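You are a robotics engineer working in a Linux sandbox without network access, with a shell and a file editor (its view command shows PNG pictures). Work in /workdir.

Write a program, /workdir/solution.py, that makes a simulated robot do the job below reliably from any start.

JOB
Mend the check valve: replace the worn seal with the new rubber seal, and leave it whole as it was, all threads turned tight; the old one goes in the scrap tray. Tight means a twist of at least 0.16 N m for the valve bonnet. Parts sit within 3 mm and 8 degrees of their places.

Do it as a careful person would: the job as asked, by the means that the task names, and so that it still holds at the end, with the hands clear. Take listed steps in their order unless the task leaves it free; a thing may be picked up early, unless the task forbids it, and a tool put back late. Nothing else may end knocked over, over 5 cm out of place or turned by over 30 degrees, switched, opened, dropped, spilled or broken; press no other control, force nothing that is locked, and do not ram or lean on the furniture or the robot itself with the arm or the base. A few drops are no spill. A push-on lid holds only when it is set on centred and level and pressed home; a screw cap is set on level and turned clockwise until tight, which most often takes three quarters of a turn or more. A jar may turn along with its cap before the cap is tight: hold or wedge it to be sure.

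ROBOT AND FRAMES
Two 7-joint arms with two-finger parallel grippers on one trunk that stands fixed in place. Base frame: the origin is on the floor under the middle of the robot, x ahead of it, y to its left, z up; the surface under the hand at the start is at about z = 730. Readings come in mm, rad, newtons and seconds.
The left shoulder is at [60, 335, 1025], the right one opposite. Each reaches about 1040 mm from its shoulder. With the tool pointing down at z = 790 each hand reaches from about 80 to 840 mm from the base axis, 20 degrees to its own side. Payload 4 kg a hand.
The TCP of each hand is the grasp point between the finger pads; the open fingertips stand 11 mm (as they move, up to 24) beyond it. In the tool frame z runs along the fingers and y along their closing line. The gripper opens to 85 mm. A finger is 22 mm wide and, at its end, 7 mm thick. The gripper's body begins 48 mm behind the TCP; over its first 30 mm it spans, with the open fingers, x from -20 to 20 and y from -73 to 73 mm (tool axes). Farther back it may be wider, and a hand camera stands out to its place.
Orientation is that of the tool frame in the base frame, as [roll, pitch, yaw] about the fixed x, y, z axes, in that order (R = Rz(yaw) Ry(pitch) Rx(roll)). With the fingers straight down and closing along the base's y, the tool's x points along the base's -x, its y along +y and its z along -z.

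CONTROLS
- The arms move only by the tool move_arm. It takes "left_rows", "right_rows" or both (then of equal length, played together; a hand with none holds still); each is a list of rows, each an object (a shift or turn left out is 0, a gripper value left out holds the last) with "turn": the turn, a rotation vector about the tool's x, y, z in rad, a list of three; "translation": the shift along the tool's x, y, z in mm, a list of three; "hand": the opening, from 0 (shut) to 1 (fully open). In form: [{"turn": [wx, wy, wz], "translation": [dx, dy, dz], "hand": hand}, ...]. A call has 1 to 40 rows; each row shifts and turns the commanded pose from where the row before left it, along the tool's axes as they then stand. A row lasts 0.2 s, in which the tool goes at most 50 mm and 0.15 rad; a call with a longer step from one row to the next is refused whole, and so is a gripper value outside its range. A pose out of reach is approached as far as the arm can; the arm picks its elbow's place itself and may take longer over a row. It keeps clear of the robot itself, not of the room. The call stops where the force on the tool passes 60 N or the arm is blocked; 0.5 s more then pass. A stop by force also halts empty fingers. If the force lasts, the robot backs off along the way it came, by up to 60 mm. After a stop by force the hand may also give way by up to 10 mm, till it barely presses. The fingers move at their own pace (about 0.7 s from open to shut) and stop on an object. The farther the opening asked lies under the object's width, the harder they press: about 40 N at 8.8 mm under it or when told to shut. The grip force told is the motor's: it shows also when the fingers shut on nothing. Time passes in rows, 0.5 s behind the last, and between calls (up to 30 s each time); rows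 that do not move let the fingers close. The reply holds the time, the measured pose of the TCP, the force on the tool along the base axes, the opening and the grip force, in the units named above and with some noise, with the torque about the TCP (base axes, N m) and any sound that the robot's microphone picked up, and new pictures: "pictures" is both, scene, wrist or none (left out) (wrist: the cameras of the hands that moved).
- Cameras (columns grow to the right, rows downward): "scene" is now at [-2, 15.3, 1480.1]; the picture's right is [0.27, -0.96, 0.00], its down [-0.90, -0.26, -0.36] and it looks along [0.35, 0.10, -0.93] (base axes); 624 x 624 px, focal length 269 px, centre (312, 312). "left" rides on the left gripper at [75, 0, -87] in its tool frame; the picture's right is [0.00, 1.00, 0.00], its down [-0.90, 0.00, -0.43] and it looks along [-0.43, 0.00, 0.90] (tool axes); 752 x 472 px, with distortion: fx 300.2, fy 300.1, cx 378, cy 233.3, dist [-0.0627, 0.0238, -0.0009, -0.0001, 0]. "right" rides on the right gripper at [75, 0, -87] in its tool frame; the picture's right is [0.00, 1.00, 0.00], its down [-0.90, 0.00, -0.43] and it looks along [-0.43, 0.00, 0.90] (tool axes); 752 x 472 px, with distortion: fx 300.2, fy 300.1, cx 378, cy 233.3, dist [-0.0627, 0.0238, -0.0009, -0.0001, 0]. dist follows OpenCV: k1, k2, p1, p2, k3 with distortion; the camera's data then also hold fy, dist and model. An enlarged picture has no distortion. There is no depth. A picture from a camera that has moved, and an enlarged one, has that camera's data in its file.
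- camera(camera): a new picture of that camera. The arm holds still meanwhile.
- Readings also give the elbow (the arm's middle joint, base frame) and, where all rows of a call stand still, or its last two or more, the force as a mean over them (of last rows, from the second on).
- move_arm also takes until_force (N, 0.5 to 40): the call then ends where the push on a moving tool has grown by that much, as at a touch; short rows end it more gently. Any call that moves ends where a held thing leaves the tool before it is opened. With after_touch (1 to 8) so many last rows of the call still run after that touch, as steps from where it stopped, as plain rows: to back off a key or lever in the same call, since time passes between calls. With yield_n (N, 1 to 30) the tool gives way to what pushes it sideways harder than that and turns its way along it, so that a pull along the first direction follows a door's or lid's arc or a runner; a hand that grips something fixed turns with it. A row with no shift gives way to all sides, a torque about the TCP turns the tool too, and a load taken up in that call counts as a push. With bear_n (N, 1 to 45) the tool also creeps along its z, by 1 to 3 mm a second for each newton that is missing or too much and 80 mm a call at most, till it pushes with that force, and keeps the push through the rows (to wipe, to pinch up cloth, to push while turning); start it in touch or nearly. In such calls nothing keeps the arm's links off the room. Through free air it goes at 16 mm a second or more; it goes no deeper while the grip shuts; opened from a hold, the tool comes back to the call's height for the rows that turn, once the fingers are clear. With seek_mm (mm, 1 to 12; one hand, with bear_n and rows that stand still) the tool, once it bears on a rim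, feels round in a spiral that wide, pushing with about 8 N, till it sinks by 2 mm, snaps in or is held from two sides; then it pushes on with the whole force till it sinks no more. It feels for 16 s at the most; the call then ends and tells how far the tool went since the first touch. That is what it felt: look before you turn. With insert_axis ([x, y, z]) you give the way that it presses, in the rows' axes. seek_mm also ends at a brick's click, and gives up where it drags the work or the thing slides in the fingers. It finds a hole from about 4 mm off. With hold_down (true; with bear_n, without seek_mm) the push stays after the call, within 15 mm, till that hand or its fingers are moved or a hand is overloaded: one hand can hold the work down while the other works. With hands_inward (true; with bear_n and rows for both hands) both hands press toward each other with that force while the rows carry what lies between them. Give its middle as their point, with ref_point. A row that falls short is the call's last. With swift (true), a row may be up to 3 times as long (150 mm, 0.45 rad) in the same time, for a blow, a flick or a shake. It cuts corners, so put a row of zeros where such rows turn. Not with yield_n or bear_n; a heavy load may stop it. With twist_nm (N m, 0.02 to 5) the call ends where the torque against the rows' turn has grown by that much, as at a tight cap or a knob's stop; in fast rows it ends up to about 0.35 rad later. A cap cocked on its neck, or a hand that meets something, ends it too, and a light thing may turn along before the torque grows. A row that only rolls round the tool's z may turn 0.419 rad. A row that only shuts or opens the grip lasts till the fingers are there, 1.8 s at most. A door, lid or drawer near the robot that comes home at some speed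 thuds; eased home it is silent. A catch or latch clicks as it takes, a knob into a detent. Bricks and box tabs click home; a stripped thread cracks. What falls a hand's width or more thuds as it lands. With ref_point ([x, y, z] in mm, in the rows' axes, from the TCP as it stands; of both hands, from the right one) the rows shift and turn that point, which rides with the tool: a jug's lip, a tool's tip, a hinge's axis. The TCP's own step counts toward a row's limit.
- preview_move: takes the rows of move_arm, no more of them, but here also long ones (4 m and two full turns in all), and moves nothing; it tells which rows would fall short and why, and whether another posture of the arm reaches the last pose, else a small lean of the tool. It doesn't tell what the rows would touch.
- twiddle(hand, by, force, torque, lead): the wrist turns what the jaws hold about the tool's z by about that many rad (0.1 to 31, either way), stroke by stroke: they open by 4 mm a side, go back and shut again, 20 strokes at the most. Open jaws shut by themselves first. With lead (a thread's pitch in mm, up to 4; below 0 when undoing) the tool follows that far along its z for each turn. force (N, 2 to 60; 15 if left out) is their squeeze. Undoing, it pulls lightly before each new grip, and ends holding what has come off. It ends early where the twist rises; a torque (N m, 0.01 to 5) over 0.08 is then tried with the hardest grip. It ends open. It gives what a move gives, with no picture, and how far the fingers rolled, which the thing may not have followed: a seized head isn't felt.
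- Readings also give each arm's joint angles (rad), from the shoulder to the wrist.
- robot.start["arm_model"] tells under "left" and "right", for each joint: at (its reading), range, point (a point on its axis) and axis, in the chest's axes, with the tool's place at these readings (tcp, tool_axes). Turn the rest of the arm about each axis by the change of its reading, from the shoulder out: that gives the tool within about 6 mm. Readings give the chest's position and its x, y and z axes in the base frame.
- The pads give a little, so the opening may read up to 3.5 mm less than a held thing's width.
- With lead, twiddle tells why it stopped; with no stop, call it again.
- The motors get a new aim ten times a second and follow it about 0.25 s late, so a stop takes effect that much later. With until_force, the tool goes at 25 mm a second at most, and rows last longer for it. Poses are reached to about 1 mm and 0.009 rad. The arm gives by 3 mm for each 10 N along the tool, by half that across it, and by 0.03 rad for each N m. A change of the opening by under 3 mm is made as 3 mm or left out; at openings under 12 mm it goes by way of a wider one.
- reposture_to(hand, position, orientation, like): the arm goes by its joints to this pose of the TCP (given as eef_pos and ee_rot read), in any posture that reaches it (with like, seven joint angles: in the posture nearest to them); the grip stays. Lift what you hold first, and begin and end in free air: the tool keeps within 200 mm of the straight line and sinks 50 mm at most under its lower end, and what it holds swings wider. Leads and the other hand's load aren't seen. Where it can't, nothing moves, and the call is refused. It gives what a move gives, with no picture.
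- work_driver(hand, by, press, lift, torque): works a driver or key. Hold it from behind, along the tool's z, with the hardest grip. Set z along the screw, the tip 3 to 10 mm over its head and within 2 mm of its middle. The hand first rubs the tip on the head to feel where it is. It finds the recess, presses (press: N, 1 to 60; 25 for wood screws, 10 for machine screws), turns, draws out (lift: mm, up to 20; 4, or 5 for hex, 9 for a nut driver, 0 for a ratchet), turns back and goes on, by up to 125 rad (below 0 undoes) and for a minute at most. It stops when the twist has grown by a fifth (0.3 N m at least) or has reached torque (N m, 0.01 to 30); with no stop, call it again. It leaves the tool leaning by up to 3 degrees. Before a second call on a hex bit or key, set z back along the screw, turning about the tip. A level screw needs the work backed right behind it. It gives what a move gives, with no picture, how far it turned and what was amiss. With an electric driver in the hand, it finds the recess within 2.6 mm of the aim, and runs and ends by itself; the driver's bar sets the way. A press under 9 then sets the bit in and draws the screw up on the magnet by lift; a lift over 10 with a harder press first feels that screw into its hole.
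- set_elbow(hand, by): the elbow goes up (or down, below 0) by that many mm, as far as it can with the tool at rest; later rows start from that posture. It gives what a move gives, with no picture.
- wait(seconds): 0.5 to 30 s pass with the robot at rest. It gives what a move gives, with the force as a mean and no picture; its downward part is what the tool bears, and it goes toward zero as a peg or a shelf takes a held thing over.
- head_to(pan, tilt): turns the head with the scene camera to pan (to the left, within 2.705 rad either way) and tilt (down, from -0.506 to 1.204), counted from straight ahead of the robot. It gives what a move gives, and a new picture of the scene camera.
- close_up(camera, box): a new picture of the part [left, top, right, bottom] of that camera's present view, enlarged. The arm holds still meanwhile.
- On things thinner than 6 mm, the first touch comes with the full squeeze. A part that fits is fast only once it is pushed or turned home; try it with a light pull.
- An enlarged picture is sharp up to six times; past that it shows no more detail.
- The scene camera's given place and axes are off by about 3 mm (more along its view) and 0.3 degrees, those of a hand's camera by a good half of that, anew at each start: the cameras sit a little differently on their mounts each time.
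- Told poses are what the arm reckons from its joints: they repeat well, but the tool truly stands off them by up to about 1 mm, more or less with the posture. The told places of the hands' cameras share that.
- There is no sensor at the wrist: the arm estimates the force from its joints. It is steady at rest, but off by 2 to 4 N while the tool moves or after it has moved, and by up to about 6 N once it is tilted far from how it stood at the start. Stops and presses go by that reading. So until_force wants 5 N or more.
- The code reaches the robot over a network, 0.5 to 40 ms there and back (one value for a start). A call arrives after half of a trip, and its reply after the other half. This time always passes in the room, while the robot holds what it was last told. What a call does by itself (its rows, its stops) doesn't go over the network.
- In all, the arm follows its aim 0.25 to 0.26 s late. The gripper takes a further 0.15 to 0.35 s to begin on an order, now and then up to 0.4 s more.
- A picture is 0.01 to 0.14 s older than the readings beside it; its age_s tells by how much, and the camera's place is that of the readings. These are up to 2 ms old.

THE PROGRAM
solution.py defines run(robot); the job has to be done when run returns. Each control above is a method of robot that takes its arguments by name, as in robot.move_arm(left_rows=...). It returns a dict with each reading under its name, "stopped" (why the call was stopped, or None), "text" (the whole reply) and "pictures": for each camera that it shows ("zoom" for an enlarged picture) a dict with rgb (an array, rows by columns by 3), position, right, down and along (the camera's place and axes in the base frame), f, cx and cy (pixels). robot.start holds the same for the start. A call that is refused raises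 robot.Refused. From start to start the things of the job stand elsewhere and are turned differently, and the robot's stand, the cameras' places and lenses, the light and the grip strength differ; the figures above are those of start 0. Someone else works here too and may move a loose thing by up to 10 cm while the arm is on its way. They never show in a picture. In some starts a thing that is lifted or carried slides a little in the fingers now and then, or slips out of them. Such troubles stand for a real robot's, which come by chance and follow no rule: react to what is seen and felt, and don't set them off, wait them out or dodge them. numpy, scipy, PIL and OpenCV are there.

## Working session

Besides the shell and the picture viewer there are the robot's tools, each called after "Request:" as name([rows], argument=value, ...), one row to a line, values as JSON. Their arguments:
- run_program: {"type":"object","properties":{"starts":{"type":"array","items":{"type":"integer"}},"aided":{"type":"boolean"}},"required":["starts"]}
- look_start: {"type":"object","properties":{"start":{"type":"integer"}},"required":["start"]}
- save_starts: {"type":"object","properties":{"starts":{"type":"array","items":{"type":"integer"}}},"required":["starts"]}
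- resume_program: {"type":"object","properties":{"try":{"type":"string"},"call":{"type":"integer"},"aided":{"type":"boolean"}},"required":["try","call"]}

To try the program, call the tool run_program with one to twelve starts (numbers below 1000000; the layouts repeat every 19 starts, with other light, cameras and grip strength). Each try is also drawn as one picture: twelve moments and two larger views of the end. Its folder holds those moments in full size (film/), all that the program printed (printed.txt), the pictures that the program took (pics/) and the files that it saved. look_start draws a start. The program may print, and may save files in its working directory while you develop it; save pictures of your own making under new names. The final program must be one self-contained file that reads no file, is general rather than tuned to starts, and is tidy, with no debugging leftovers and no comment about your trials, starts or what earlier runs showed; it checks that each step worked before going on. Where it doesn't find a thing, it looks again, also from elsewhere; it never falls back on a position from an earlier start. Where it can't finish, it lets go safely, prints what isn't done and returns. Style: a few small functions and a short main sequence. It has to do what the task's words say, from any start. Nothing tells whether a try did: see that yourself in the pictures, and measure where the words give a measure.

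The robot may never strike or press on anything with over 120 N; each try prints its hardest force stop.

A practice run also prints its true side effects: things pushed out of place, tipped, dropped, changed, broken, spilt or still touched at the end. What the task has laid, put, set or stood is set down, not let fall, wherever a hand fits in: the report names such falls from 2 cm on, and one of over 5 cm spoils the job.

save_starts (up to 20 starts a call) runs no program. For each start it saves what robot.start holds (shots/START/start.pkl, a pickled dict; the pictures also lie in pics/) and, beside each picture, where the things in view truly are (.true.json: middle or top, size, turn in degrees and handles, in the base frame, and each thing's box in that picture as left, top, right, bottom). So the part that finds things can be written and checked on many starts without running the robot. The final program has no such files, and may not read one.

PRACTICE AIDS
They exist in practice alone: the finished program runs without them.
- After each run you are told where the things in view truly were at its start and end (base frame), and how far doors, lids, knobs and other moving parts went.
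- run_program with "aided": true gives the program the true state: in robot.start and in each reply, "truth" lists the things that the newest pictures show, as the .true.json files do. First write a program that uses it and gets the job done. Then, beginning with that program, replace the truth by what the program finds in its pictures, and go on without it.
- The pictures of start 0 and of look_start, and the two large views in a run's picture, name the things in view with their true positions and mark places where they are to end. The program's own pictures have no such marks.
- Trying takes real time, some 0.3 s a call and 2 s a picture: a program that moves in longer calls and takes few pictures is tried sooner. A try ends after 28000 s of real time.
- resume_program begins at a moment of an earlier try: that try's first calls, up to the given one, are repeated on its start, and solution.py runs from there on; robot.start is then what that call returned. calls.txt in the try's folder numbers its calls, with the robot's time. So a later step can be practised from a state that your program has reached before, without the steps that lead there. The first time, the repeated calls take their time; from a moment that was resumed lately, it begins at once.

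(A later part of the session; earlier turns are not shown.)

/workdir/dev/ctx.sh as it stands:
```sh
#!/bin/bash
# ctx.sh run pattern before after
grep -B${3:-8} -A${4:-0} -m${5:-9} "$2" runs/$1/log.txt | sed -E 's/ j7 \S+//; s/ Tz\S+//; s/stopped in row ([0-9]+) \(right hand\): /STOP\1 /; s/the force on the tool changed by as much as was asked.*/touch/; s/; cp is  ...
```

Request:
run_program(starts=[100,110,202,203,211,222,225,300,301,302,303,304], aided=true)

```text
start 100: the program ran to its end; ended at 277 s after 190 calls; force stops 0; side effects: none; picture: runs/030_start100/film.png
truly, at the start (base frame, mm): rubber seal middle [518.0, -149.0, 734.0], turned -77.0 degrees; valve spring middle [510.0, -50.0, 830.0], turned -90.0 degrees; valve bonnet middle [510.0, -50.0, 827.0], turned -90.0 degrees; scrap top [500.0, 150.0, 734.0], turned -90.0 degrees; scrap tray middle [500.0, 150.0, 744.0], turned -90.0 degrees; check valve leaflet middle [741.0, 0.0, 863.0], turned -89.0 degrees
truly, at the end (base frame, mm): rubber seal middle [511.0, -50.0, 802.0], turned -32.0 degrees; valve spring middle [510.0, -49.0, 830.0], turned -90.0 degrees; valve bonnet middle [510.0, -50.0, 827.0], turned 27.0 degrees; worn seal middle [502.0, 149.0, 738.0], turned -89.0 degrees; scrap top [500.0, 150.0, 734.0], turned -90.0 degrees; scrap tray middle [500.0, 150.0, 744.0], turned -90.0 degrees; check valve leaflet middle [741.0, 0.0, 863.0], turned -89.0 degrees
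t276 The valve is mended.

start 110: the program ran to its end; ended at 292 s after 206 calls; force stops 0; side effects: none; picture: runs/030_start110/film.png
truly, at the start (base frame, mm): rubber seal middle [440.0, -114.0, 734.0], turned 116.0 degrees; valve spring middle [510.0, 50.0, 830.0], turned -90.0 degrees; valve bonnet middle [510.0, 50.0, 827.0], turned -90.0 degrees; scrap top [500.0, 250.0, 734.0], turned -90.0 degrees; scrap tray middle [500.0, 250.0, 744.0], turned -90.0 degrees; check valve leaflet middle [691.0, 69.0, 863.0], turned -86.0 degrees
truly, at the end (base frame, mm): rubber seal middle [511.0, 50.0, 802.0], turned -15.0 degrees; valve disc middle [510.0, 50.0, 816.0], turned -78.0 degrees; valve spring middle [510.0, 50.0, 830.0], turned -78.0 degrees; valve bonnet middle [510.0, 50.0, 827.0], turned 28.0 degrees; worn seal middle [505.0, 254.0, 738.0], turned -89.0 degrees; scrap top [500.0, 250.0, 734.0], turned -90.0 degrees; check valve leaflet middle [691.0, 69.0, 863.0], turned -86.0 degrees
t144 Setback: the fingers are empty
t292 The valve is mended.

start 202: the program ran to its end; ended at 265 s after 190 calls; force stops 0; side effects: none; picture: runs/030_start202/film.png
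truly, at the start (base frame, mm): rubber seal middle [453.0, -191.0, 734.0], turned 77.0 degrees; valve spring middle [460.0, -50.0, 830.0], turned -90.0 degrees; valve bonnet middle [460.0, -50.0, 827.0], turned -90.0 degrees; scrap top [450.0, 150.0, 734.0], turned -90.0 degrees; scrap tray middle [450.0, 150.0, 744.0], turned -90.0 degrees; check valve leaflet middle [647.0, -7.0, 863.0], turned -80.0 degrees
truly, at the end (base frame, mm): rubber seal middle [461.0, -50.0, 802.0], turned 75.0 degrees; valve spring middle [461.0, -51.0, 830.0], turned -78.0 degrees; valve bonnet middle [460.0, -50.0, 827.0], turned 29.0 degrees; worn seal middle [451.0, 149.0, 738.0], turned -90.0 degrees; scrap top [450.0, 150.0, 734.0], turned -90.0 degrees; check valve leaflet middle [647.0, -7.0, 863.0], turned -80.0 degrees; scrap tray middle [450.0, 150.0, 744.0], turned -90.0 degrees
t265 The valve is mended.

start 203: the program ran to its end; ended at 270 s after 190 calls; force stops 0; side effects: none; picture: runs/030_start203/film.png
truly, at the start (base frame, mm): rubber seal middle [449.0, -56.0, 734.0], turned -129.0 degrees; valve spring middle [510.0, 0.0, 830.0], turned -90.0 degrees; valve bonnet middle [510.0, 0.0, 827.0], turned -90.0 degrees; scrap top [500.0, 200.0, 734.0], turned -90.0 degrees; scrap tray middle [500.0, 200.0, 744.0], turned -90.0 degrees; check valve leaflet middle [680.0, 39.0, 863.0], turned -87.0 degrees; press lid middle [644.0, -316.0, 759.0], turned 4.0 degrees
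truly, at the end (base frame, mm): rubber seal middle [511.0, 0.0, 802.0], turned -134.0 degrees; valve disc middle [510.0, 0.0, 816.0], turned -90.0 degrees; valve spring middle [510.0, 0.0, 830.0], turned -90.0 degrees; valve bonnet middle [510.0, 0.0, 827.0], turned 26.0 degrees; worn seal middle [504.0, 201.0, 738.0], turned -90.0 degrees; scrap top [500.0, 200.0, 734.0], turned -90.0 degrees; check valve leaflet middle [680.0, 39.0, 863.0], turned -87.0 degrees; scrap tray middle [500.0, 200.0, 744.0], turned -90.0 degrees
t270 The valve is mended.

start 211: the program ran to its end; ended at 270 s after 190 calls; force stops 0; side effects: none; picture: runs/030_start211/film.png
truly, at the start (base frame, mm): rubber seal middle [412.0, -141.0, 734.0], turned -168.0 degrees; valve spring middle [410.0, 0.0, 830.0], turned -90.0 degrees; valve bonnet middle [410.0, 0.0, 827.0], turned -90.0 degrees; scrap top [400.0, 200.0, 734.0], turned -90.0 degrees; check valve leaflet middle [632.0, 82.0, 863.0], turned -89.0 degrees; scrap tray middle [400.0, 200.0, 744.0], turned -90.0 degrees; press lid middle [544.0, -316.0, 759.0], turned 4.0 degrees
truly, at the end (base frame, mm): rubber seal middle [410.0, 0.0, 802.0], turned -165.0 degrees; valve disc middle [410.0, 0.0, 816.0], turned -123.0 degrees; valve spring middle [410.0, -1.0, 830.0], turned -122.0 degrees; valve bonnet middle [410.0, 0.0, 827.0], turned 28.0 degrees; worn seal middle [402.0, 200.0, 738.0], turned -90.0 degrees; scrap top [400.0, 201.0, 734.0], turned -90.0 degrees; check valve leaflet middle [632.0, 82.0, 863.0], turned -89.0 degrees; scrap tray middle [400.0, 201.0, 744.0], turned -90.0 degrees
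t270 The valve is mended.

start 222: the program ran to its end; ended at 269 s after 190 calls; force stops 0; side effects: none; picture: runs/030_start222/film.png
truly, at the start (base frame, mm): rubber seal middle [449.0, -56.0, 734.0], turned -129.0 degrees; valve spring middle [510.0, 0.0, 830.0], turned -90.0 degrees; valve bonnet middle [510.0, 0.0, 827.0], turned -90.0 degrees; scrap top [500.0, 200.0, 734.0], turned -90.0 degrees; scrap tray middle [500.0, 200.0, 744.0], turned -90.0 degrees; check valve leaflet middle [680.0, 38.0, 863.0], turned -87.0 degrees; press lid middle [644.0, -316.0, 759.0], turned 4.0 degrees
truly, at the end (base frame, mm): rubber seal middle [511.0, 0.0, 802.0], turned -132.0 degrees; valve disc middle [509.0, 0.0, 816.0], turned -89.0 degrees; valve spring middle [509.0, 0.0, 830.0], turned -89.0 degrees; valve bonnet middle [510.0, 0.0, 827.0], turned 29.0 degrees; worn seal middle [504.0, 200.0, 738.0], turned -90.0 degrees; scrap top [500.0, 200.0, 734.0], turned -90.0 degrees; check valve leaflet middle [680.0, 38.0, 863.0], turned -87.0 degrees; scrap tray middle [500.0, 200.0, 744.0], turned -90.0 degrees
t268 The valve is mended.

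start 225: the program ran to its end; ended at 276 s after 190 calls; force stops 0; side effects: none; picture: runs/030_start225/film.png
truly, at the start (base frame, mm): rubber seal middle [340.0, -300.0, 734.0], turned 36.0 degrees; valve spring middle [460.0, -100.0, 830.0], turned -90.0 degrees; valve bonnet middle [460.0, -100.0, 827.0], turned -90.0 degrees; scrap top [450.0, 100.0, 734.0], turned -90.0 degrees; check valve leaflet middle [636.0, -31.0, 863.0], turned -93.0 degrees; scrap tray middle [450.0, 100.0, 744.0], turned -90.0 degrees; press lid middle [594.0, -416.0, 759.0], turned 4.0 degrees
truly, at the end (base frame, mm): rubber seal middle [461.0, -100.0, 802.0], turned 24.0 degrees; valve spring middle [460.0, -99.0, 830.0], turned -78.0 degrees; valve bonnet middle [460.0, -100.0, 827.0], turned 28.0 degrees; worn seal middle [454.0, 100.0, 738.0], turned -90.0 degrees; scrap top [450.0, 100.0, 734.0], turned -90.0 degrees; check valve leaflet middle [636.0, -31.0, 863.0], turned -93.0 degrees; scrap tray middle [450.0, 100.0, 744.0], turned -90.0 degrees
t276 The valve is mended.

start 300: the program ran to its end; ended at 283 s after 201 calls; force stops 0; side effects: none; picture: runs/030_start300/film.png
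truly, at the start (base frame, mm): rubber seal middle [440.0, -114.0, 734.0], turned 116.0 degrees; valve spring middle [510.0, 50.0, 830.0], turned -90.0 degrees; valve bonnet middle [510.0, 50.0, 827.0], turned -90.0 degrees; scrap top [500.0, 250.0, 734.0], turned -90.0 degrees; scrap tray middle [500.0, 250.0, 744.0], turned -90.0 degrees; press lid middle [644.0, -266.0, 759.0], turned 4.0 degrees; check valve leaflet middle [691.0, 69.0, 863.0], turned -86.0 degrees
truly, at the end (base frame, mm): rubber seal middle [510.0, 50.0, 802.0], turned 150.0 degrees; valve disc middle [510.0, 50.0, 816.0], turned -78.0 degrees; valve spring middle [510.0, 50.0, 830.0], turned -78.0 degrees; valve bonnet middle [510.0, 50.0, 827.0], turned 27.0 degrees; worn seal middle [506.0, 252.0, 738.0], turned -89.0 degrees; scrap top [500.0, 250.0, 734.0], turned -90.0 degrees; check valve leaflet middle [691.0, 69.0, 863.0], turned -86.0 degrees
t182 Setback: the bonnet has moved
t283 The valve is mended.

start 301: the program ran to its end; ended at 274 s after 190 calls; force stops 0; side effects: none; picture: runs/030_start301/film.png
truly, at the start (base frame, mm): rubber seal middle [340.0, -300.0, 734.0], turned 36.0 degrees; valve spring middle [460.0, -100.0, 830.0], turned -90.0 degrees; valve bonnet middle [460.0, -100.0, 827.0], turned -90.0 degrees; scrap top [450.0, 100.0, 734.0], turned -90.0 degrees; check valve leaflet middle [636.0, -31.0, 863.0], turned -93.0 degrees; scrap tray middle [450.0, 100.0, 744.0], turned -90.0 degrees; press lid middle [594.0, -416.0, 759.0], turned 4.0 degrees
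truly, at the end (base frame, mm): rubber seal middle [461.0, -100.0, 802.0], turned 24.0 degrees; valve disc middle [460.0, -99.0, 816.0], turned -90.0 degrees; valve spring middle [460.0, -100.0, 830.0], turned -90.0 degrees; valve bonnet middle [460.0, -100.0, 827.0], turned 32.0 degrees; worn seal middle [452.0, 100.0, 738.0], turned -90.0 degrees; scrap top [450.0, 100.0, 734.0], turned -90.0 degrees; check valve leaflet middle [636.0, -31.0, 863.0], turned -93.0 degrees; scrap tray middle [450.0, 100.0, 744.0], turned -90.0 degrees
t274 The valve is mended.

start 302: the program ran to its end; ended at 278 s after 191 calls; force stops 0; side effects: none; picture: runs/030_start302/film.png
truly, at the start (base frame, mm): rubber seal middle [401.0, -21.0, 734.0], turned 13.0 degrees; valve spring middle [410.0, 100.0, 830.0], turned -90.0 degrees; valve bonnet middle [410.0, 100.0, 827.0], turned -90.0 degrees; scrap top [400.0, 300.0, 734.0], turned -90.0 degrees; scrap tray middle [400.0, 300.0, 744.0], turned -90.0 degrees; check valve leaflet middle [604.0, 140.0, 863.0], turned -83.0 degrees
truly, at the end (base frame, mm): rubber seal middle [410.0, 100.0, 802.0], turned -17.0 degrees; valve disc middle [410.0, 100.0, 816.0], turned -68.0 degrees; valve spring middle [410.0, 100.0, 830.0], turned -68.0 degrees; valve bonnet middle [410.0, 100.0, 827.0], turned 28.0 degrees; worn seal middle [405.0, 302.0, 738.0], turned -90.0 degrees; scrap top [400.0, 300.0, 734.0], turned -90.0 degrees; check valve leaflet middle [604.0, 140.0, 863.0], turned -83.0 degrees; press lid middle [544.0, -216.0, 759.0], turned 4.0 degrees
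t278 The valve is mended.

start 303: the program ran to its end; ended at 270 s after 191 calls; force stops 0; side effects: none; picture: runs/030_start303/film.png
truly, at the start (base frame, mm): rubber seal middle [472.0, -252.0, 734.0], turned 140.0 degrees; valve spring middle [510.0, -50.0, 830.0], turned -90.0 degrees; valve bonnet middle [510.0, -50.0, 827.0], turned -90.0 degrees; scrap top [500.0, 150.0, 734.0], turned -90.0 degrees; press lid middle [644.0, -366.0, 759.0], turned 4.0 degrees; scrap tray middle [500.0, 150.0, 744.0], turned -90.0 degrees; hinge pin middle [610.0, -515.0, 737.0], turned 104.0 degrees
truly, at the end (base frame, mm): rubber seal middle [511.0, -50.0, 802.0], turned 135.0 degrees; valve spring middle [510.0, -50.0, 830.0], turned -89.0 degrees; valve bonnet middle [510.0, -50.0, 827.0], turned 29.0 degrees; worn seal middle [501.0, 151.0, 738.0], turned -87.0 degrees; scrap top [500.0, 150.0, 734.0], turned -90.0 degrees; scrap tray middle [500.0, 150.0, 744.0], turned -90.0 degrees; check valve leaflet middle [758.0, -27.0, 863.0], turned -90.0 degrees
t270 The valve is mended.

start 304: the program ran to its end; ended at 280 s after 200 calls; force stops 0; side effects: none; picture: runs/030_start304/film.png
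truly, at the start (base frame, mm): rubber seal middle [379.0, -45.0, 734.0], turned 57.0 degrees; valve spring middle [410.0, 50.0, 830.0], turned -90.0 degrees; valve bonnet middle [410.0, 50.0, 827.0], turned -90.0 degrees; scrap top [400.0, 250.0, 734.0], turned -90.0 degrees; check valve leaflet middle [597.0, 119.0, 863.0], turned -86.0 degrees; press lid middle [544.0, -266.0, 759.0], turned 4.0 degrees; scrap tray middle [400.0, 250.0, 744.0], turned -90.0 degrees
truly, at the end (base frame, mm): rubber seal middle [410.0, 50.0, 802.0], turned 35.0 degrees; valve spring middle [410.0, 51.0, 830.0], turned -123.0 degrees; valve bonnet middle [410.0, 50.0, 827.0], turned 26.0 degrees; worn seal middle [402.0, 250.0, 738.0], turned -90.0 degrees; scrap top [400.0, 250.0, 734.0], turned -90.0 degrees; check valve leaflet middle [597.0, 119.0, 863.0], turned -86.0 degrees; press lid middle [544.0, -266.0, 759.0], turned 4.0 degrees
t178 Setback: the bonnet has moved
t280 The valve is mended.
```

```bash
cd /workdir && grep -h -o -i "crack[a-z]*\|thud[a-z]*\|click[a-z]*" runs/0{26,27,29,30}*/log.txt | sort | uniq -c; grep -c "~ scrap tray" runs/030*/log.txt; dev/ctx.sh 030_start211 "~ scrap tray" 6 3 | tail -24; grep -h "Setback" runs/027*/log.txt | sort | uniq -c; grep -h "twiddle" runs/030*/log.txt | cut -c1-330 | head -4
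```

```text
      1 thud
runs/030_start100/log.txt:3
runs/030_start110/log.txt:1
runs/030_start202/log.txt:1
runs/030_start203/log.txt:1
runs/030_start211/log.txt:2
runs/030_start222/log.txt:1
runs/030_start225/log.txt:1
runs/030_start300/log.txt:1
runs/030_start301/log.txt:1
runs/030_start302/log.txt:1
runs/030_start303/log.txt:1
runs/030_start304/log.txt:1
  [1] mv  t3.0 p[438.6, -139.0, 1113.2] yaw-0.00 F[2.3, 1.3, 2.2] w85.3/0.0 
        ~ rubber seal [412.0, -141.0, 734.0] yaw -168.0 tilt 0 [730.0, 739.0] 
        ~ valve spring [410.0, 0.0, 830.0] yaw -90.0 tilt 0 [816.0, 844.0] 
        ~ valve bonnet [410.0, 0.0, 827.0] yaw -90.0 tilt 0 [786.0, 867.0] 
        ~ check valve leaflet [632.0, 82.0, 863.0] yaw -89.0 tilt 0 [730.0, 995.0] 
  [2] reposture_to {'position': [430.0, -50.0, 1080.0], 'orientation': [3.141592653589793, 0, 3.141592653589793]} t4.3 p[430.1, -49.3, 1080.3] yaw0.00 F[2.2, 0.0, 2.8] w8
        ~ scrap tray [400.0, 200.0, 744.0] yaw -90.0 tilt 0 [730.0, 758.0] 
  [3] camera  
        ~ valve disc [410.0, 0.0, 816.0] yaw -90.0 tilt 0 [807.0, 825.0] 
== find new seal
--
  [87] mv  t118.3 p[403.6, 199.6, 872.9] yaw-0.00 F[0.8, 1.8, 1.7] w26.4/10.8 
        ~ worn seal [402.0, 200.0, 851.0] yaw -90.0 tilt 0 [847.0, 856.0] rel [ -1.6   0.4 -21.9]
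  [88] mv  t119.6 p[403.1, 199.1, 789.8] yaw-0.00 F[1.1, 0.3, 1.4] w26.4/10.7 
        ~ worn seal [401.0, 199.0, 768.0] yaw -90.0 tilt 0 [764.0, 773.0] rel [ -2.1  -0.1 -21.8]
  [89] mv {'until_force': 8} t122.3 p[403.3, 199.5, 759.8] yaw-0.00 F[1.3, -0.6, 2.4] w26.4/11.0 STOP9 touch
        ~ worn seal [402.0, 200.0, 739.0] yaw -90.0 tilt 0 [734.0, 743.0] rel [ -1.3   0.5 -20.8]
        ~ scrap tray [400.0, 201.0, 744.0] yaw -90.0 tilt 0 [730.0, 758.0] rel [ -3.3   1.5 -15.8]
  [90] mv  t123.4 p[403.2, 199.5, 759.8] yaw-0.00 F[1.2, -0.2, 1.6] w48.1/0.1 
        ~ worn seal [402.0, 200.0, 738.0] yaw -90.0 tilt 0 [734.0, 743.0] rel [ -1.2   0.5 -21.8]
  [91] mv  t124.3 p[403.1, 198.5, 810.4] yaw-0.00 F[1.1, 0.3, 1.4] w48.1/0.1 
      4 Setback: something is in the way under the bonnet
      1 Setback: the disc does not go down
      1 Setback: the disc is not to be seen
      6 Setback: the fingers are empty
      1 Setback: the hand was held up on its way
  [183] twiddle {'by': 6.0, 'force': 40, 'torque': 0.38, 'lead': 2.3} t267.8 p[510.4, -49.7, 832.0] yaw-2.87 F[1.4, -0.6, 1.9] Tz0.05 w73.3/0.0 j7 -0.64 fingers rolled: 2.234 | strokes: 3 | stopped: the twist at the wrist rose to the torque asked for
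  [199] twiddle {'by': 6.0, 'force': 40, 'torque': 0.38, 'lead': 2.3} t283.6 p[510.0, 49.5, 831.8] yaw-2.69 F[1.5, 1.0, -0.1] Tz0.09 w73.3/0.1 j7 -0.59 fingers rolled: 2.164 | strokes: 3 | stopped: the twist at the wrist rose to the torque asked for
  [183] twiddle {'by': 6.0, 'force': 40, 'torque': 0.38, 'lead': 2.3} t257.0 p[459.8, -50.3, 831.0] yaw-2.73 F[0.6, -0.2, -1.1] Tz0.13 w72.0/0.0 j7 -0.55 fingers rolled: 2.129 | strokes: 3 | stopped: the twist at the wrist rose to the torque asked for
  [183] twiddle {'by': 6.0, 'force': 40, 'torque': 0.38, 'lead': 2.3} t261.1 p[510.0, 0.0, 831.7] yaw-2.89 F[0.6, -0.3, -0.1] Tz0.06 w73.3/0.1 j7 -0.74 fingers rolled: 2.182 | strokes: 3 | stopped: the twist at the wrist rose to the torque asked for
```

View /workdir/runs/030_start211/film.png

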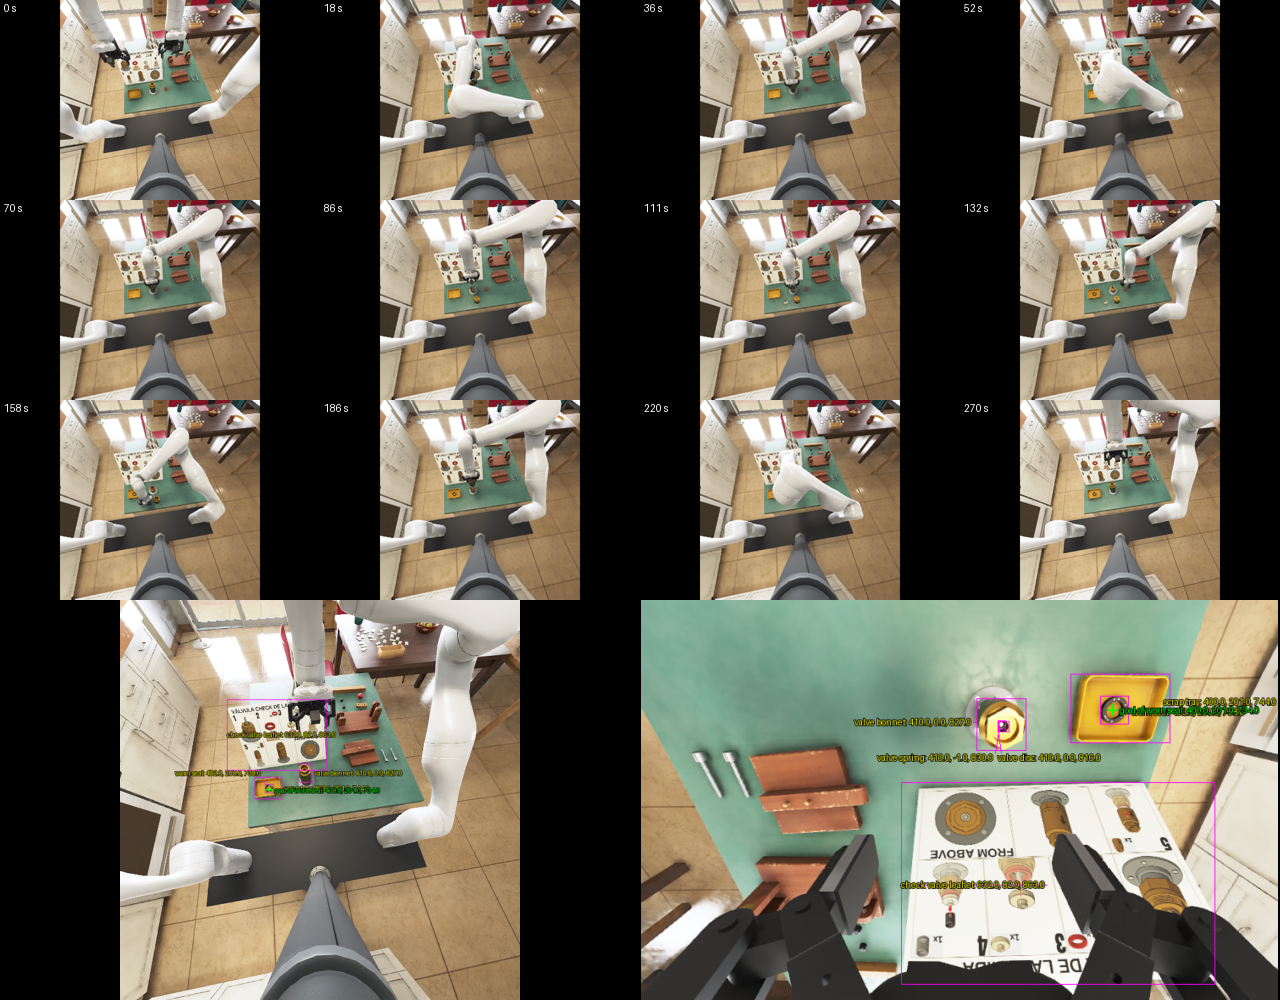

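```bash
cd /workdir && grep -H "has moved\|not to be seen" runs/*/log.txt | cut -c1-100; dev/ctx.sh $(basename $(dirname $(grep -l "disc is not to be seen" runs/027*/log.txt))) "disc is not to be seen" 45 0 | grep -v "^  \[.*close_up" | cut -c1-150 | head -40; cp dev/p4.py solution.py; wc solution.py
```

```text
runs/021_start105/log.txt:Setback: the disc is not to be seen
runs/021_start105/log.txt:Setback: the disc is not to be seen
runs/021_start105/log.txt:Setback: the disc is not to be seen
runs/021_start105/log.txt:Setback: the disc is not to be seen
runs/021_start105/log.txt:Setback: the disc is not to be seen
runs/026_start100/log.txt:Setback: the bonnet is not to be seen
runs/026_start100/log.txt:Setback: the bonnet is not to be seen
runs/026_start100/log.txt:Setback: the bonnet is not to be seen
runs/026_start100/log.txt:Setback: the bonnet is not to be seen
runs/027_start100/log.txt:Setback: the disc is not to be seen
runs/029_start0/log.txt:test: the bonnet has moved
runs/030_start300/log.txt:Setback: the bonnet has moved
runs/030_start304/log.txt:Setback: the bonnet has moved
      > fit disc guess [ 633.8 -174.7  730. ] -> [ 640.1 -176.   729.2] q0.18 col1.00
      > fit disc guess [634.2  73.8 730. ] -> [646.9  57.4 732.3] q0.18 col0.86
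  [169] mv  t204.9 p[330.4, -50.3, 1078.8] yaw-0.00 F[0.9, 1.1, 1.0] w52.5/0.1 
  [170] camera  
      > fit disc guess [537.9  70.  730. ] -> [538.8  75.5 729.2] q0.17 col0.99
      > fit disc guess [ 537.3 -174.2  730. ] -> [ 524.6 -156.8  726.8] q0.22 col0.34
      > fit disc guess [479.4 -26.3 730. ] -> [491.4 -36.4 723.5] q0.23 col0.74
      > fit disc guess [478.  -72.4 730. ] -> [495.8 -68.2 727.2] q0.17 col0.65
  [175] mv  t208.0 p[429.3, -259.3, 1079.1] yaw0.00 F[-0.3, 2.1, 0.2] w52.5/0.0 
  [176] camera  
      > fit disc guess [ 632.2 -132.2  730. ] -> [ 635.5 -131.5  732.5] q0.22 col1.00
      > fit disc guess [ 441.3 -182.2  730. ] -> [ 456.3 -183.3  730. ] q0.00 col1.00
      > fit disc guess [514.8 -86.4 730. ] -> [511.  -72.7 725.4] q0.20 col0.76
      > fit disc guess [ 395.5 -181.3  730. ] -> [ 391.9 -163.9  730. ] q0.07 col0.83
  [181] mv  t211.3 p[429.6, 111.3, 1079.4] yaw0.00 F[-0.4, 1.8, 0.4] w52.5/0.2 
  [182] camera  
      > fit disc guess [632.2 -11.3 730. ] -> [640.  -12.6 726.3] q0.20 col1.00
      > fit disc guess [627.8 231.6 730. ] -> [636.5 238.6 736. ] q0.20 col1.00
      > fit disc guess [503.2 -13.8 730. ] -> [506.1 -26.  726.4] q0.25 col0.74
      > fit disc guess [475.  -35.1 730. ] -> [488.1 -50.8 716. ] q0.27 col0.72
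  [187] mv  t213.7 p[520.1, -49.7, 1080.4] yaw0.00 F[0.8, 1.6, 1.4] w52.5/0.0 
  [188] camera  
      > fit disc guess [492.7  40.3 730. ] -> [510.5  60.2 730. ] q0.00 col0.59
      > fit disc guess [424.4   4.  730. ] -> [442.2 -16.  730. ] q0.00 col0.82
      > fit disc guess [432.  -41.9 730. ] -> [448.3 -63.7 730.1] q0.05 col0.62
      > fit disc guess [529.2 -32.2 730. ] -> [516.  -40.3 731.4] q0.30 col0.95
  [193] mv  t216.8 p[520.0, -50.3, 912.2] yaw0.00 F[-0.6, 0.9, 0.0] w52.5/0.0 
Setback: the disc is not to be seen
  592  3834 30007 solution.py
```

Request:
run_program(starts=[3000,3001,3002,3003,3004,3005,3006,3007,3008,3009,3010,3011])

```text
start 3000: the program ran to its end; ended at 269 s after 192 calls; force stops 0; side effects: none; picture: runs/031_start3000/film.png
truly, at the start (base frame, mm): rubber seal middle [401.0, -21.0, 734.0], turned 13.0 degrees; valve spring middle [410.0, 100.0, 830.0], turned -90.0 degrees; valve bonnet middle [410.0, 100.0, 827.0], turned -90.0 degrees; scrap top [400.0, 300.0, 734.0], turned -90.0 degrees; scrap tray middle [400.0, 300.0, 744.0], turned -90.0 degrees; check valve leaflet middle [604.0, 141.0, 863.0], turned -83.0 degrees
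truly, at the end (base frame, mm): rubber seal middle [410.0, 101.0, 802.0], turned -15.0 degrees; valve spring middle [410.0, 101.0, 830.0], turned -91.0 degrees; valve bonnet middle [410.0, 100.0, 827.0], turned 27.0 degrees; worn seal middle [405.0, 302.0, 738.0], turned -90.0 degrees; scrap top [400.0, 300.0, 734.0], turned -90.0 degrees; check valve leaflet middle [604.0, 141.0, 863.0], turned -83.0 degrees; press lid middle [544.0, -216.0, 759.0], turned 4.0 degrees
The valve is mended.

start 3001: the program ran to its end; ended at 271 s after 190 calls; force stops 0; side effects: none; picture: runs/031_start3001/film.png
truly, at the start (base frame, mm): rubber seal middle [472.0, -252.0, 734.0], turned 140.0 degrees; valve spring middle [510.0, -50.0, 830.0], turned -90.0 degrees; valve bonnet middle [510.0, -50.0, 827.0], turned -90.0 degrees; scrap top [500.0, 150.0, 734.0], turned -90.0 degrees; scrap tray middle [500.0, 150.0, 744.0], turned -90.0 degrees; press lid middle [644.0, -366.0, 759.0], turned 4.0 degrees; hinge pin middle [610.0, -515.0, 737.0], turned 104.0 degrees; check valve leaflet middle [758.0, -27.0, 863.0], turned -90.0 degrees
truly, at the end (base frame, mm): rubber seal middle [510.0, -50.0, 802.0], turned 152.0 degrees; valve spring middle [510.0, -49.0, 830.0], turned -89.0 degrees; valve bonnet middle [510.0, -50.0, 827.0], turned 27.0 degrees; worn seal middle [501.0, 149.0, 738.0], turned -89.0 degrees; scrap top [500.0, 151.0, 734.0], turned -90.0 degrees; scrap tray middle [500.0, 151.0, 744.0], turned -90.0 degrees; check valve leaflet middle [758.0, -27.0, 863.0], turned -90.0 degrees
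The valve is mended.

start 3002: the program ran to its end; ended at 274 s after 190 calls; force stops 0; side effects: none; picture: runs/031_start3002/film.png
truly, at the start (base frame, mm): rubber seal middle [379.0, -45.0, 734.0], turned 57.0 degrees; valve spring middle [410.0, 50.0, 830.0], turned -90.0 degrees; valve bonnet middle [410.0, 50.0, 827.0], turned -90.0 degrees; scrap top [400.0, 250.0, 734.0], turned -90.0 degrees; scrap tray middle [400.0, 250.0, 744.0], turned -90.0 degrees; check valve leaflet middle [597.0, 119.0, 863.0], turned -86.0 degrees; press lid middle [544.0, -266.0, 759.0], turned 4.0 degrees
truly, at the end (base frame, mm): rubber seal middle [410.0, 50.0, 802.0], turned 36.0 degrees; valve disc middle [410.0, 50.0, 816.0], turned -123.0 degrees; valve spring middle [409.0, 51.0, 830.0], turned -123.0 degrees; valve bonnet middle [410.0, 50.0, 827.0], turned 26.0 degrees; worn seal middle [402.0, 250.0, 738.0], turned -90.0 degrees; scrap top [400.0, 251.0, 734.0], turned -90.0 degrees; check valve leaflet middle [597.0, 119.0, 863.0], turned -86.0 degrees; press lid middle [544.0, -266.0, 759.0], turned 4.0 degrees
The valve is mended.

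start 3003: the program ran to its end; ended at 272 s after 190 calls; force stops 0; side effects: none; picture: runs/031_start3003/film.png
truly, at the start (base frame, mm): rubber seal middle [345.0, -73.0, 734.0], turned -133.0 degrees; valve spring middle [460.0, -50.0, 830.0], turned -90.0 degrees; valve bonnet middle [460.0, -50.0, 827.0], turned -90.0 degrees; scrap top [450.0, 150.0, 734.0], turned -90.0 degrees; press lid middle [594.0, -366.0, 759.0], turned 4.0 degrees; check valve leaflet middle [623.0, -16.0, 863.0], turned -91.0 degrees; scrap tray middle [450.0, 150.0, 744.0], turned -90.0 degrees; hinge pin middle [560.0, -515.0, 737.0], turned 104.0 degrees
truly, at the end (base frame, mm): rubber seal middle [460.0, -49.0, 802.0], turned -87.0 degrees; valve spring middle [461.0, -49.0, 830.0], turned -90.0 degrees; valve bonnet middle [460.0, -50.0, 827.0], turned 26.0 degrees; worn seal middle [451.0, 149.0, 738.0], turned -90.0 degrees; scrap top [450.0, 150.0, 734.0], turned -90.0 degrees; check valve leaflet middle [623.0, -16.0, 863.0], turned -91.0 degrees; scrap tray middle [450.0, 150.0, 744.0], turned -90.0 degrees
The valve is mended.

start 3004: the program ran to its end; ended at 267 s after 190 calls; force stops 0; side effects: none; picture: runs/031_start3004/film.png
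truly, at the start (base frame, mm): rubber seal middle [412.0, -141.0, 734.0], turned -168.0 degrees; valve spring middle [410.0, 0.0, 830.0], turned -90.0 degrees; valve bonnet middle [410.0, 0.0, 827.0], turned -90.0 degrees; scrap top [400.0, 200.0, 734.0], turned -90.0 degrees; scrap tray middle [400.0, 200.0, 744.0], turned -90.0 degrees; check valve leaflet middle [632.0, 82.0, 863.0], turned -89.0 degrees; press lid middle [544.0, -316.0, 759.0], turned 4.0 degrees; hinge pin middle [510.0, -465.0, 737.0], turned 104.0 degrees; press base middle [780.0, -365.0, 790.0], turned 0.0 degrees; hinge pin middle [510.0, -520.0, 737.0], turned 104.0 degrees
truly, at the end (base frame, mm): rubber seal middle [410.0, 0.0, 802.0], turned -179.0 degrees; valve disc middle [411.0, 0.0, 816.0], turned -77.0 degrees; valve spring middle [411.0, 0.0, 830.0], turned -76.0 degrees; valve bonnet middle [410.0, 0.0, 827.0], turned 33.0 degrees; worn seal middle [401.0, 200.0, 738.0], turned -90.0 degrees; scrap top [400.0, 200.0, 734.0], turned -90.0 degrees; check valve leaflet middle [632.0, 82.0, 863.0], turned -89.0 degrees; scrap tray middle [400.0, 200.0, 744.0], turned -90.0 degrees
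The valve is mended.

start 3005: the program ran to its end; ended at 274 s after 190 calls; force stops 0; side effects: none; picture: runs/031_start3005/film.png
truly, at the start (base frame, mm): rubber seal middle [501.0, -218.0, 734.0], turned 13.0 degrees; valve spring middle [510.0, 0.0, 830.0], turned -90.0 degrees; valve bonnet middle [510.0, 0.0, 827.0], turned -90.0 degrees; scrap top [500.0, 200.0, 734.0], turned -90.0 degrees; scrap tray middle [500.0, 200.0, 744.0], turned -90.0 degrees; check valve leaflet middle [715.0, 53.0, 863.0], turned -94.0 degrees
truly, at the end (base frame, mm): rubber seal middle [510.0, 1.0, 802.0], turned 15.0 degrees; valve disc middle [510.0, 0.0, 816.0], turned -79.0 degrees; valve spring middle [510.0, 0.0, 830.0], turned -79.0 degrees; valve bonnet middle [510.0, 0.0, 827.0], turned 33.0 degrees; worn seal middle [503.0, 201.0, 738.0], turned -90.0 degrees; scrap top [500.0, 200.0, 734.0], turned -90.0 degrees; check valve leaflet middle [715.0, 53.0, 863.0], turned -94.0 degrees; scrap tray middle [500.0, 200.0, 744.0], turned -90.0 degrees
The valve is mended.

start 3006: the program ran to its end; ended at 268 s after 190 calls; force stops 0; side effects: none; picture: runs/031_start3006/film.png
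truly, at the start (base frame, mm): rubber seal middle [485.0, -124.0, 734.0], turned 96.0 degrees; valve spring middle [410.0, 0.0, 830.0], turned -90.0 degrees; valve bonnet middle [410.0, 0.0, 827.0], turned -90.0 degrees; scrap top [400.0, 200.0, 734.0], turned -90.0 degrees; press lid middle [544.0, -316.0, 759.0], turned 4.0 degrees; scrap tray middle [400.0, 200.0, 744.0], turned -90.0 degrees; check valve leaflet middle [650.0, 45.0, 863.0], turned -90.0 degrees; hinge pin middle [510.0, -465.0, 737.0], turned 103.0 degrees; press base middle [780.0, -365.0, 790.0], turned 0.0 degrees; hinge pin middle [510.0, -520.0, 737.0], turned 103.0 degrees
truly, at the end (base frame, mm): rubber seal middle [410.0, 0.0, 802.0], turned 98.0 degrees; valve disc middle [409.0, 0.0, 816.0], turned -90.0 degrees; valve spring middle [409.0, -1.0, 830.0], turned -90.0 degrees; valve bonnet middle [410.0, 0.0, 827.0], turned 27.0 degrees; worn seal middle [401.0, 201.0, 738.0], turned -90.0 degrees; scrap top [400.0, 200.0, 734.0], turned -90.0 degrees; check valve leaflet middle [650.0, 45.0, 863.0], turned -90.0 degrees; scrap tray middle [400.0, 200.0, 744.0], turned -90.0 degrees
The valve is mended.

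start 3007: the program ran to its end; ended at 270 s after 190 calls; force stops 0; side effects: none; picture: runs/031_start3007/film.png
truly, at the start (base frame, mm): rubber seal middle [518.0, -149.0, 734.0], turned -77.0 degrees; valve spring middle [510.0, -50.0, 830.0], turned -90.0 degrees; valve bonnet middle [510.0, -50.0, 827.0], turned -90.0 degrees; scrap top [500.0, 150.0, 734.0], turned -90.0 degrees; scrap tray middle [500.0, 150.0, 744.0], turned -90.0 degrees
truly, at the end (base frame, mm): rubber seal middle [510.0, -50.0, 802.0], turned -31.0 degrees; valve disc middle [510.0, -50.0, 816.0], turned -78.0 degrees; valve spring middle [510.0, -50.0, 830.0], turned -79.0 degrees; valve bonnet middle [510.0, -50.0, 827.0], turned 27.0 degrees; worn seal middle [501.0, 150.0, 738.0], turned -90.0 degrees; scrap top [500.0, 150.0, 734.0], turned -90.0 degrees; scrap tray middle [500.0, 150.0, 744.0], turned -90.0 degrees; check valve leaflet middle [741.0, 0.0, 863.0], turned -89.0 degrees
The valve is mended.

start 3008: the program ran to its end; ended at 269 s after 191 calls; force stops 0; side effects: none; picture: runs/031_start3008/film.png
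truly, at the start (base frame, mm): rubber seal middle [509.0, 123.0, 734.0], turned 52.0 degrees; valve spring middle [560.0, 50.0, 830.0], turned -90.0 degrees; valve bonnet middle [560.0, 50.0, 827.0], turned -90.0 degrees; scrap top [550.0, 250.0, 734.0], turned -90.0 degrees; scrap tray middle [550.0, 250.0, 744.0], turned -90.0 degrees
truly, at the end (base frame, mm): rubber seal middle [561.0, 50.0, 802.0], turned 64.0 degrees; valve spring middle [560.0, 50.0, 830.0], turned -90.0 degrees; valve bonnet middle [560.0, 50.0, 827.0], turned 29.0 degrees; worn seal middle [559.0, 250.0, 738.0], turned -89.0 degrees; scrap top [550.0, 244.0, 734.0], turned -90.0 degrees; check valve leaflet middle [772.0, 70.0, 863.0], turned -86.0 degrees
The valve is mended.

start 3009: the program ran to its end; ended at 286 s after 190 calls; force stops 0; side effects: none; picture: runs/031_start3009/film.png
truly, at the start (base frame, mm): rubber seal middle [389.0, -348.0, 734.0], turned -2.0 degrees; valve spring middle [410.0, -100.0, 830.0], turned -90.0 degrees; valve bonnet middle [410.0, -100.0, 827.0], turned -90.0 degrees; scrap top [400.0, 100.0, 734.0], turned -90.0 degrees; press lid middle [544.0, -416.0, 759.0], turned 4.0 degrees; hinge pin middle [510.0, -565.0, 737.0], turned 104.0 degrees; check valve leaflet middle [635.0, -47.0, 863.0], turned -87.0 degrees; hinge pin middle [510.0, -620.0, 737.0], turned 104.0 degrees; scrap tray middle [400.0, 100.0, 744.0], turned -90.0 degrees; press base middle [780.0, -465.0, 790.0], turned 0.0 degrees
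truly, at the end (base frame, mm): rubber seal middle [410.0, -100.0, 802.0], turned -2.0 degrees; valve disc middle [410.0, -100.0, 816.0], turned -78.0 degrees; valve spring middle [410.0, -100.0, 830.0], turned -77.0 degrees; valve bonnet middle [410.0, -100.0, 827.0], turned 29.0 degrees; worn seal middle [402.0, 100.0, 738.0], turned -90.0 degrees; scrap top [400.0, 101.0, 734.0], turned -90.0 degrees; check valve leaflet middle [635.0, -47.0, 863.0], turned -87.0 degrees; scrap tray middle [400.0, 101.0, 744.0], turned -90.0 degrees
The valve is mended.

start 3010: the program ran to its end; ended at 274 s after 189 calls; force stops 0; side effects: none; picture: runs/031_start3010/film.png
truly, at the start (base frame, mm): rubber seal middle [349.0, -222.0, 734.0], turned -135.0 degrees; valve spring middle [410.0, 50.0, 830.0], turned -90.0 degrees; valve bonnet middle [410.0, 50.0, 827.0], turned -90.0 degrees; scrap top [400.0, 250.0, 734.0], turned -90.0 degrees; scrap tray middle [400.0, 250.0, 744.0], turned -90.0 degrees; check valve leaflet middle [585.0, 79.0, 863.0], turned -86.0 degrees; press lid middle [544.0, -266.0, 759.0], turned 4.0 degrees
truly, at the end (base frame, mm): rubber seal middle [410.0, 51.0, 802.0], turned -134.0 degrees; valve spring middle [409.0, 50.0, 830.0], turned -90.0 degrees; valve bonnet middle [410.0, 50.0, 827.0], turned 26.0 degrees; worn seal middle [401.0, 249.0, 738.0], turned -90.0 degrees; scrap top [400.0, 251.0, 734.0], turned -90.0 degrees; check valve leaflet middle [585.0, 79.0, 863.0], turned -86.0 degrees; press lid middle [544.0, -266.0, 759.0], turned 4.0 degrees
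The valve is mended.

start 3011: the program ran to its end; ended at 263 s after 190 calls; force stops 0; side effects: none; picture: runs/031_start3011/film.png
truly, at the start (base frame, mm): rubber seal middle [428.0, 92.0, 734.0], turned 108.0 degrees; valve spring middle [410.0, 0.0, 830.0], turned -90.0 degrees; valve bonnet middle [410.0, 0.0, 827.0], turned -90.0 degrees; scrap top [400.0, 200.0, 734.0], turned -90.0 degrees; scrap tray middle [400.0, 200.0, 744.0], turned -90.0 degrees; check valve leaflet middle [609.0, 31.0, 863.0], turned -86.0 degrees; press lid middle [544.0, -316.0, 759.0], turned 4.0 degrees
truly, at the end (base frame, mm): rubber seal middle [410.0, 1.0, 802.0], turned 165.0 degrees; valve disc middle [409.0, 0.0, 816.0], turned -90.0 degrees; valve spring middle [409.0, 1.0, 830.0], turned -90.0 degrees; valve bonnet middle [410.0, 0.0, 827.0], turned 51.0 degrees; worn seal middle [402.0, 199.0, 738.0], turned -90.0 degrees; scrap top [400.0, 201.0, 734.0], turned -90.0 degrees; check valve leaflet middle [609.0, 31.0, 863.0], turned -86.0 degrees; scrap tray middle [400.0, 201.0, 744.0], turned -90.0 degrees
The valve is mended.
```

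```bash
cd /workdir && cmp solution.py dev/p4.py && echo same && tail -14 runs/031_start3011/calls.txt && echo && tail -12 runs/031_start3010/calls.txt && ls runs/031_start3008 runs/031_start3008/pics | grep -v json | tr '\n' ' '; grep -h "~ scrap tray" runs/0{20,21,26,30}*/log.txt 2>/dev/null | awk '{print $4,$5}' | sort | uniq -c | sort -k2 | head -50
```

```text
same
177 227.8 s move_arm
178 229.0 s move_arm
179 232.6 s move_arm
180 234.6 s move_arm
181 237.1 s move_arm
182 237.8 s move_arm
183 254.9 s twiddle
184 256.0 s move_arm
185 257.1 s move_arm
186 257.1 s close_up
187 257.9 s move_arm
188 258.6 s move_arm
189 261.4 s move_arm
190 263.1 s move_arm

178 240.9 s move_arm
179 244.3 s move_arm
180 245.4 s move_arm
181 246.8 s move_arm
182 267.3 s twiddle
183 268.5 s move_arm
184 269.6 s move_arm
185 269.6 s close_up
186 270.4 s move_arm
187 271.2 s move_arm
188 272.8 s move_arm
189 274.4 s move_arm
runs/031_start3008: calls.txt film film.png pics printed.txt solution.py  runs/031_start3008/pics: 000_left.png 000_right.png 000_scene.png 004_right.png 006_right.png 007_zoom.png 009_right.png 011_right.png 012_zoom.png 015_zoom.png 018_zoom.png 022_zoom.png 059_right.png 068_zoom.png 072_zoom.png 075_zoom.png 082_right.png 090_zoom.png 095_zoom.png 097_zoom.png 106_right.png 114_zoom.png 116_right.png 119_zoom.png 121_right.png 125_zoom.png 133_zoom.png 138_zoom.png 143_zoom.png 145_right.png 148_zoom.png 156_zoom.png 162_zoom.png 165_zoom.png 166_zoom.png 169_zoom.png 171_right.png 175_zoom.png 183_zoom.png 188_zoom.png 220_zoom.png       4 [400.0, 100.0,
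      1 [400.0, 101.0,
      4 [400.0, 200.0,
      1 [400.0, 201.0,
      2 [400.0, 250.0,
      1 [400.0, 300.0,
      4 [450.0, 100.0,
      4 [450.0, 150.0,
      1 [450.0, 151.0,
      5 [450.0, 200.0,
      3 [450.0, 201.0,
      2 [450.0, 250.0,
      1 [451.0, 101.0,
      5 [500.0, 150.0,
      1 [500.0, 151.0,
      4 [500.0, 200.0,
      1 [500.0, 201.0,
      4 [500.0, 250.0,
      1 [550.0, 245.0,
      1 [550.0, 248.0,
      2 [550.0, 250.0,
      1 [550.0, 251.0,
```

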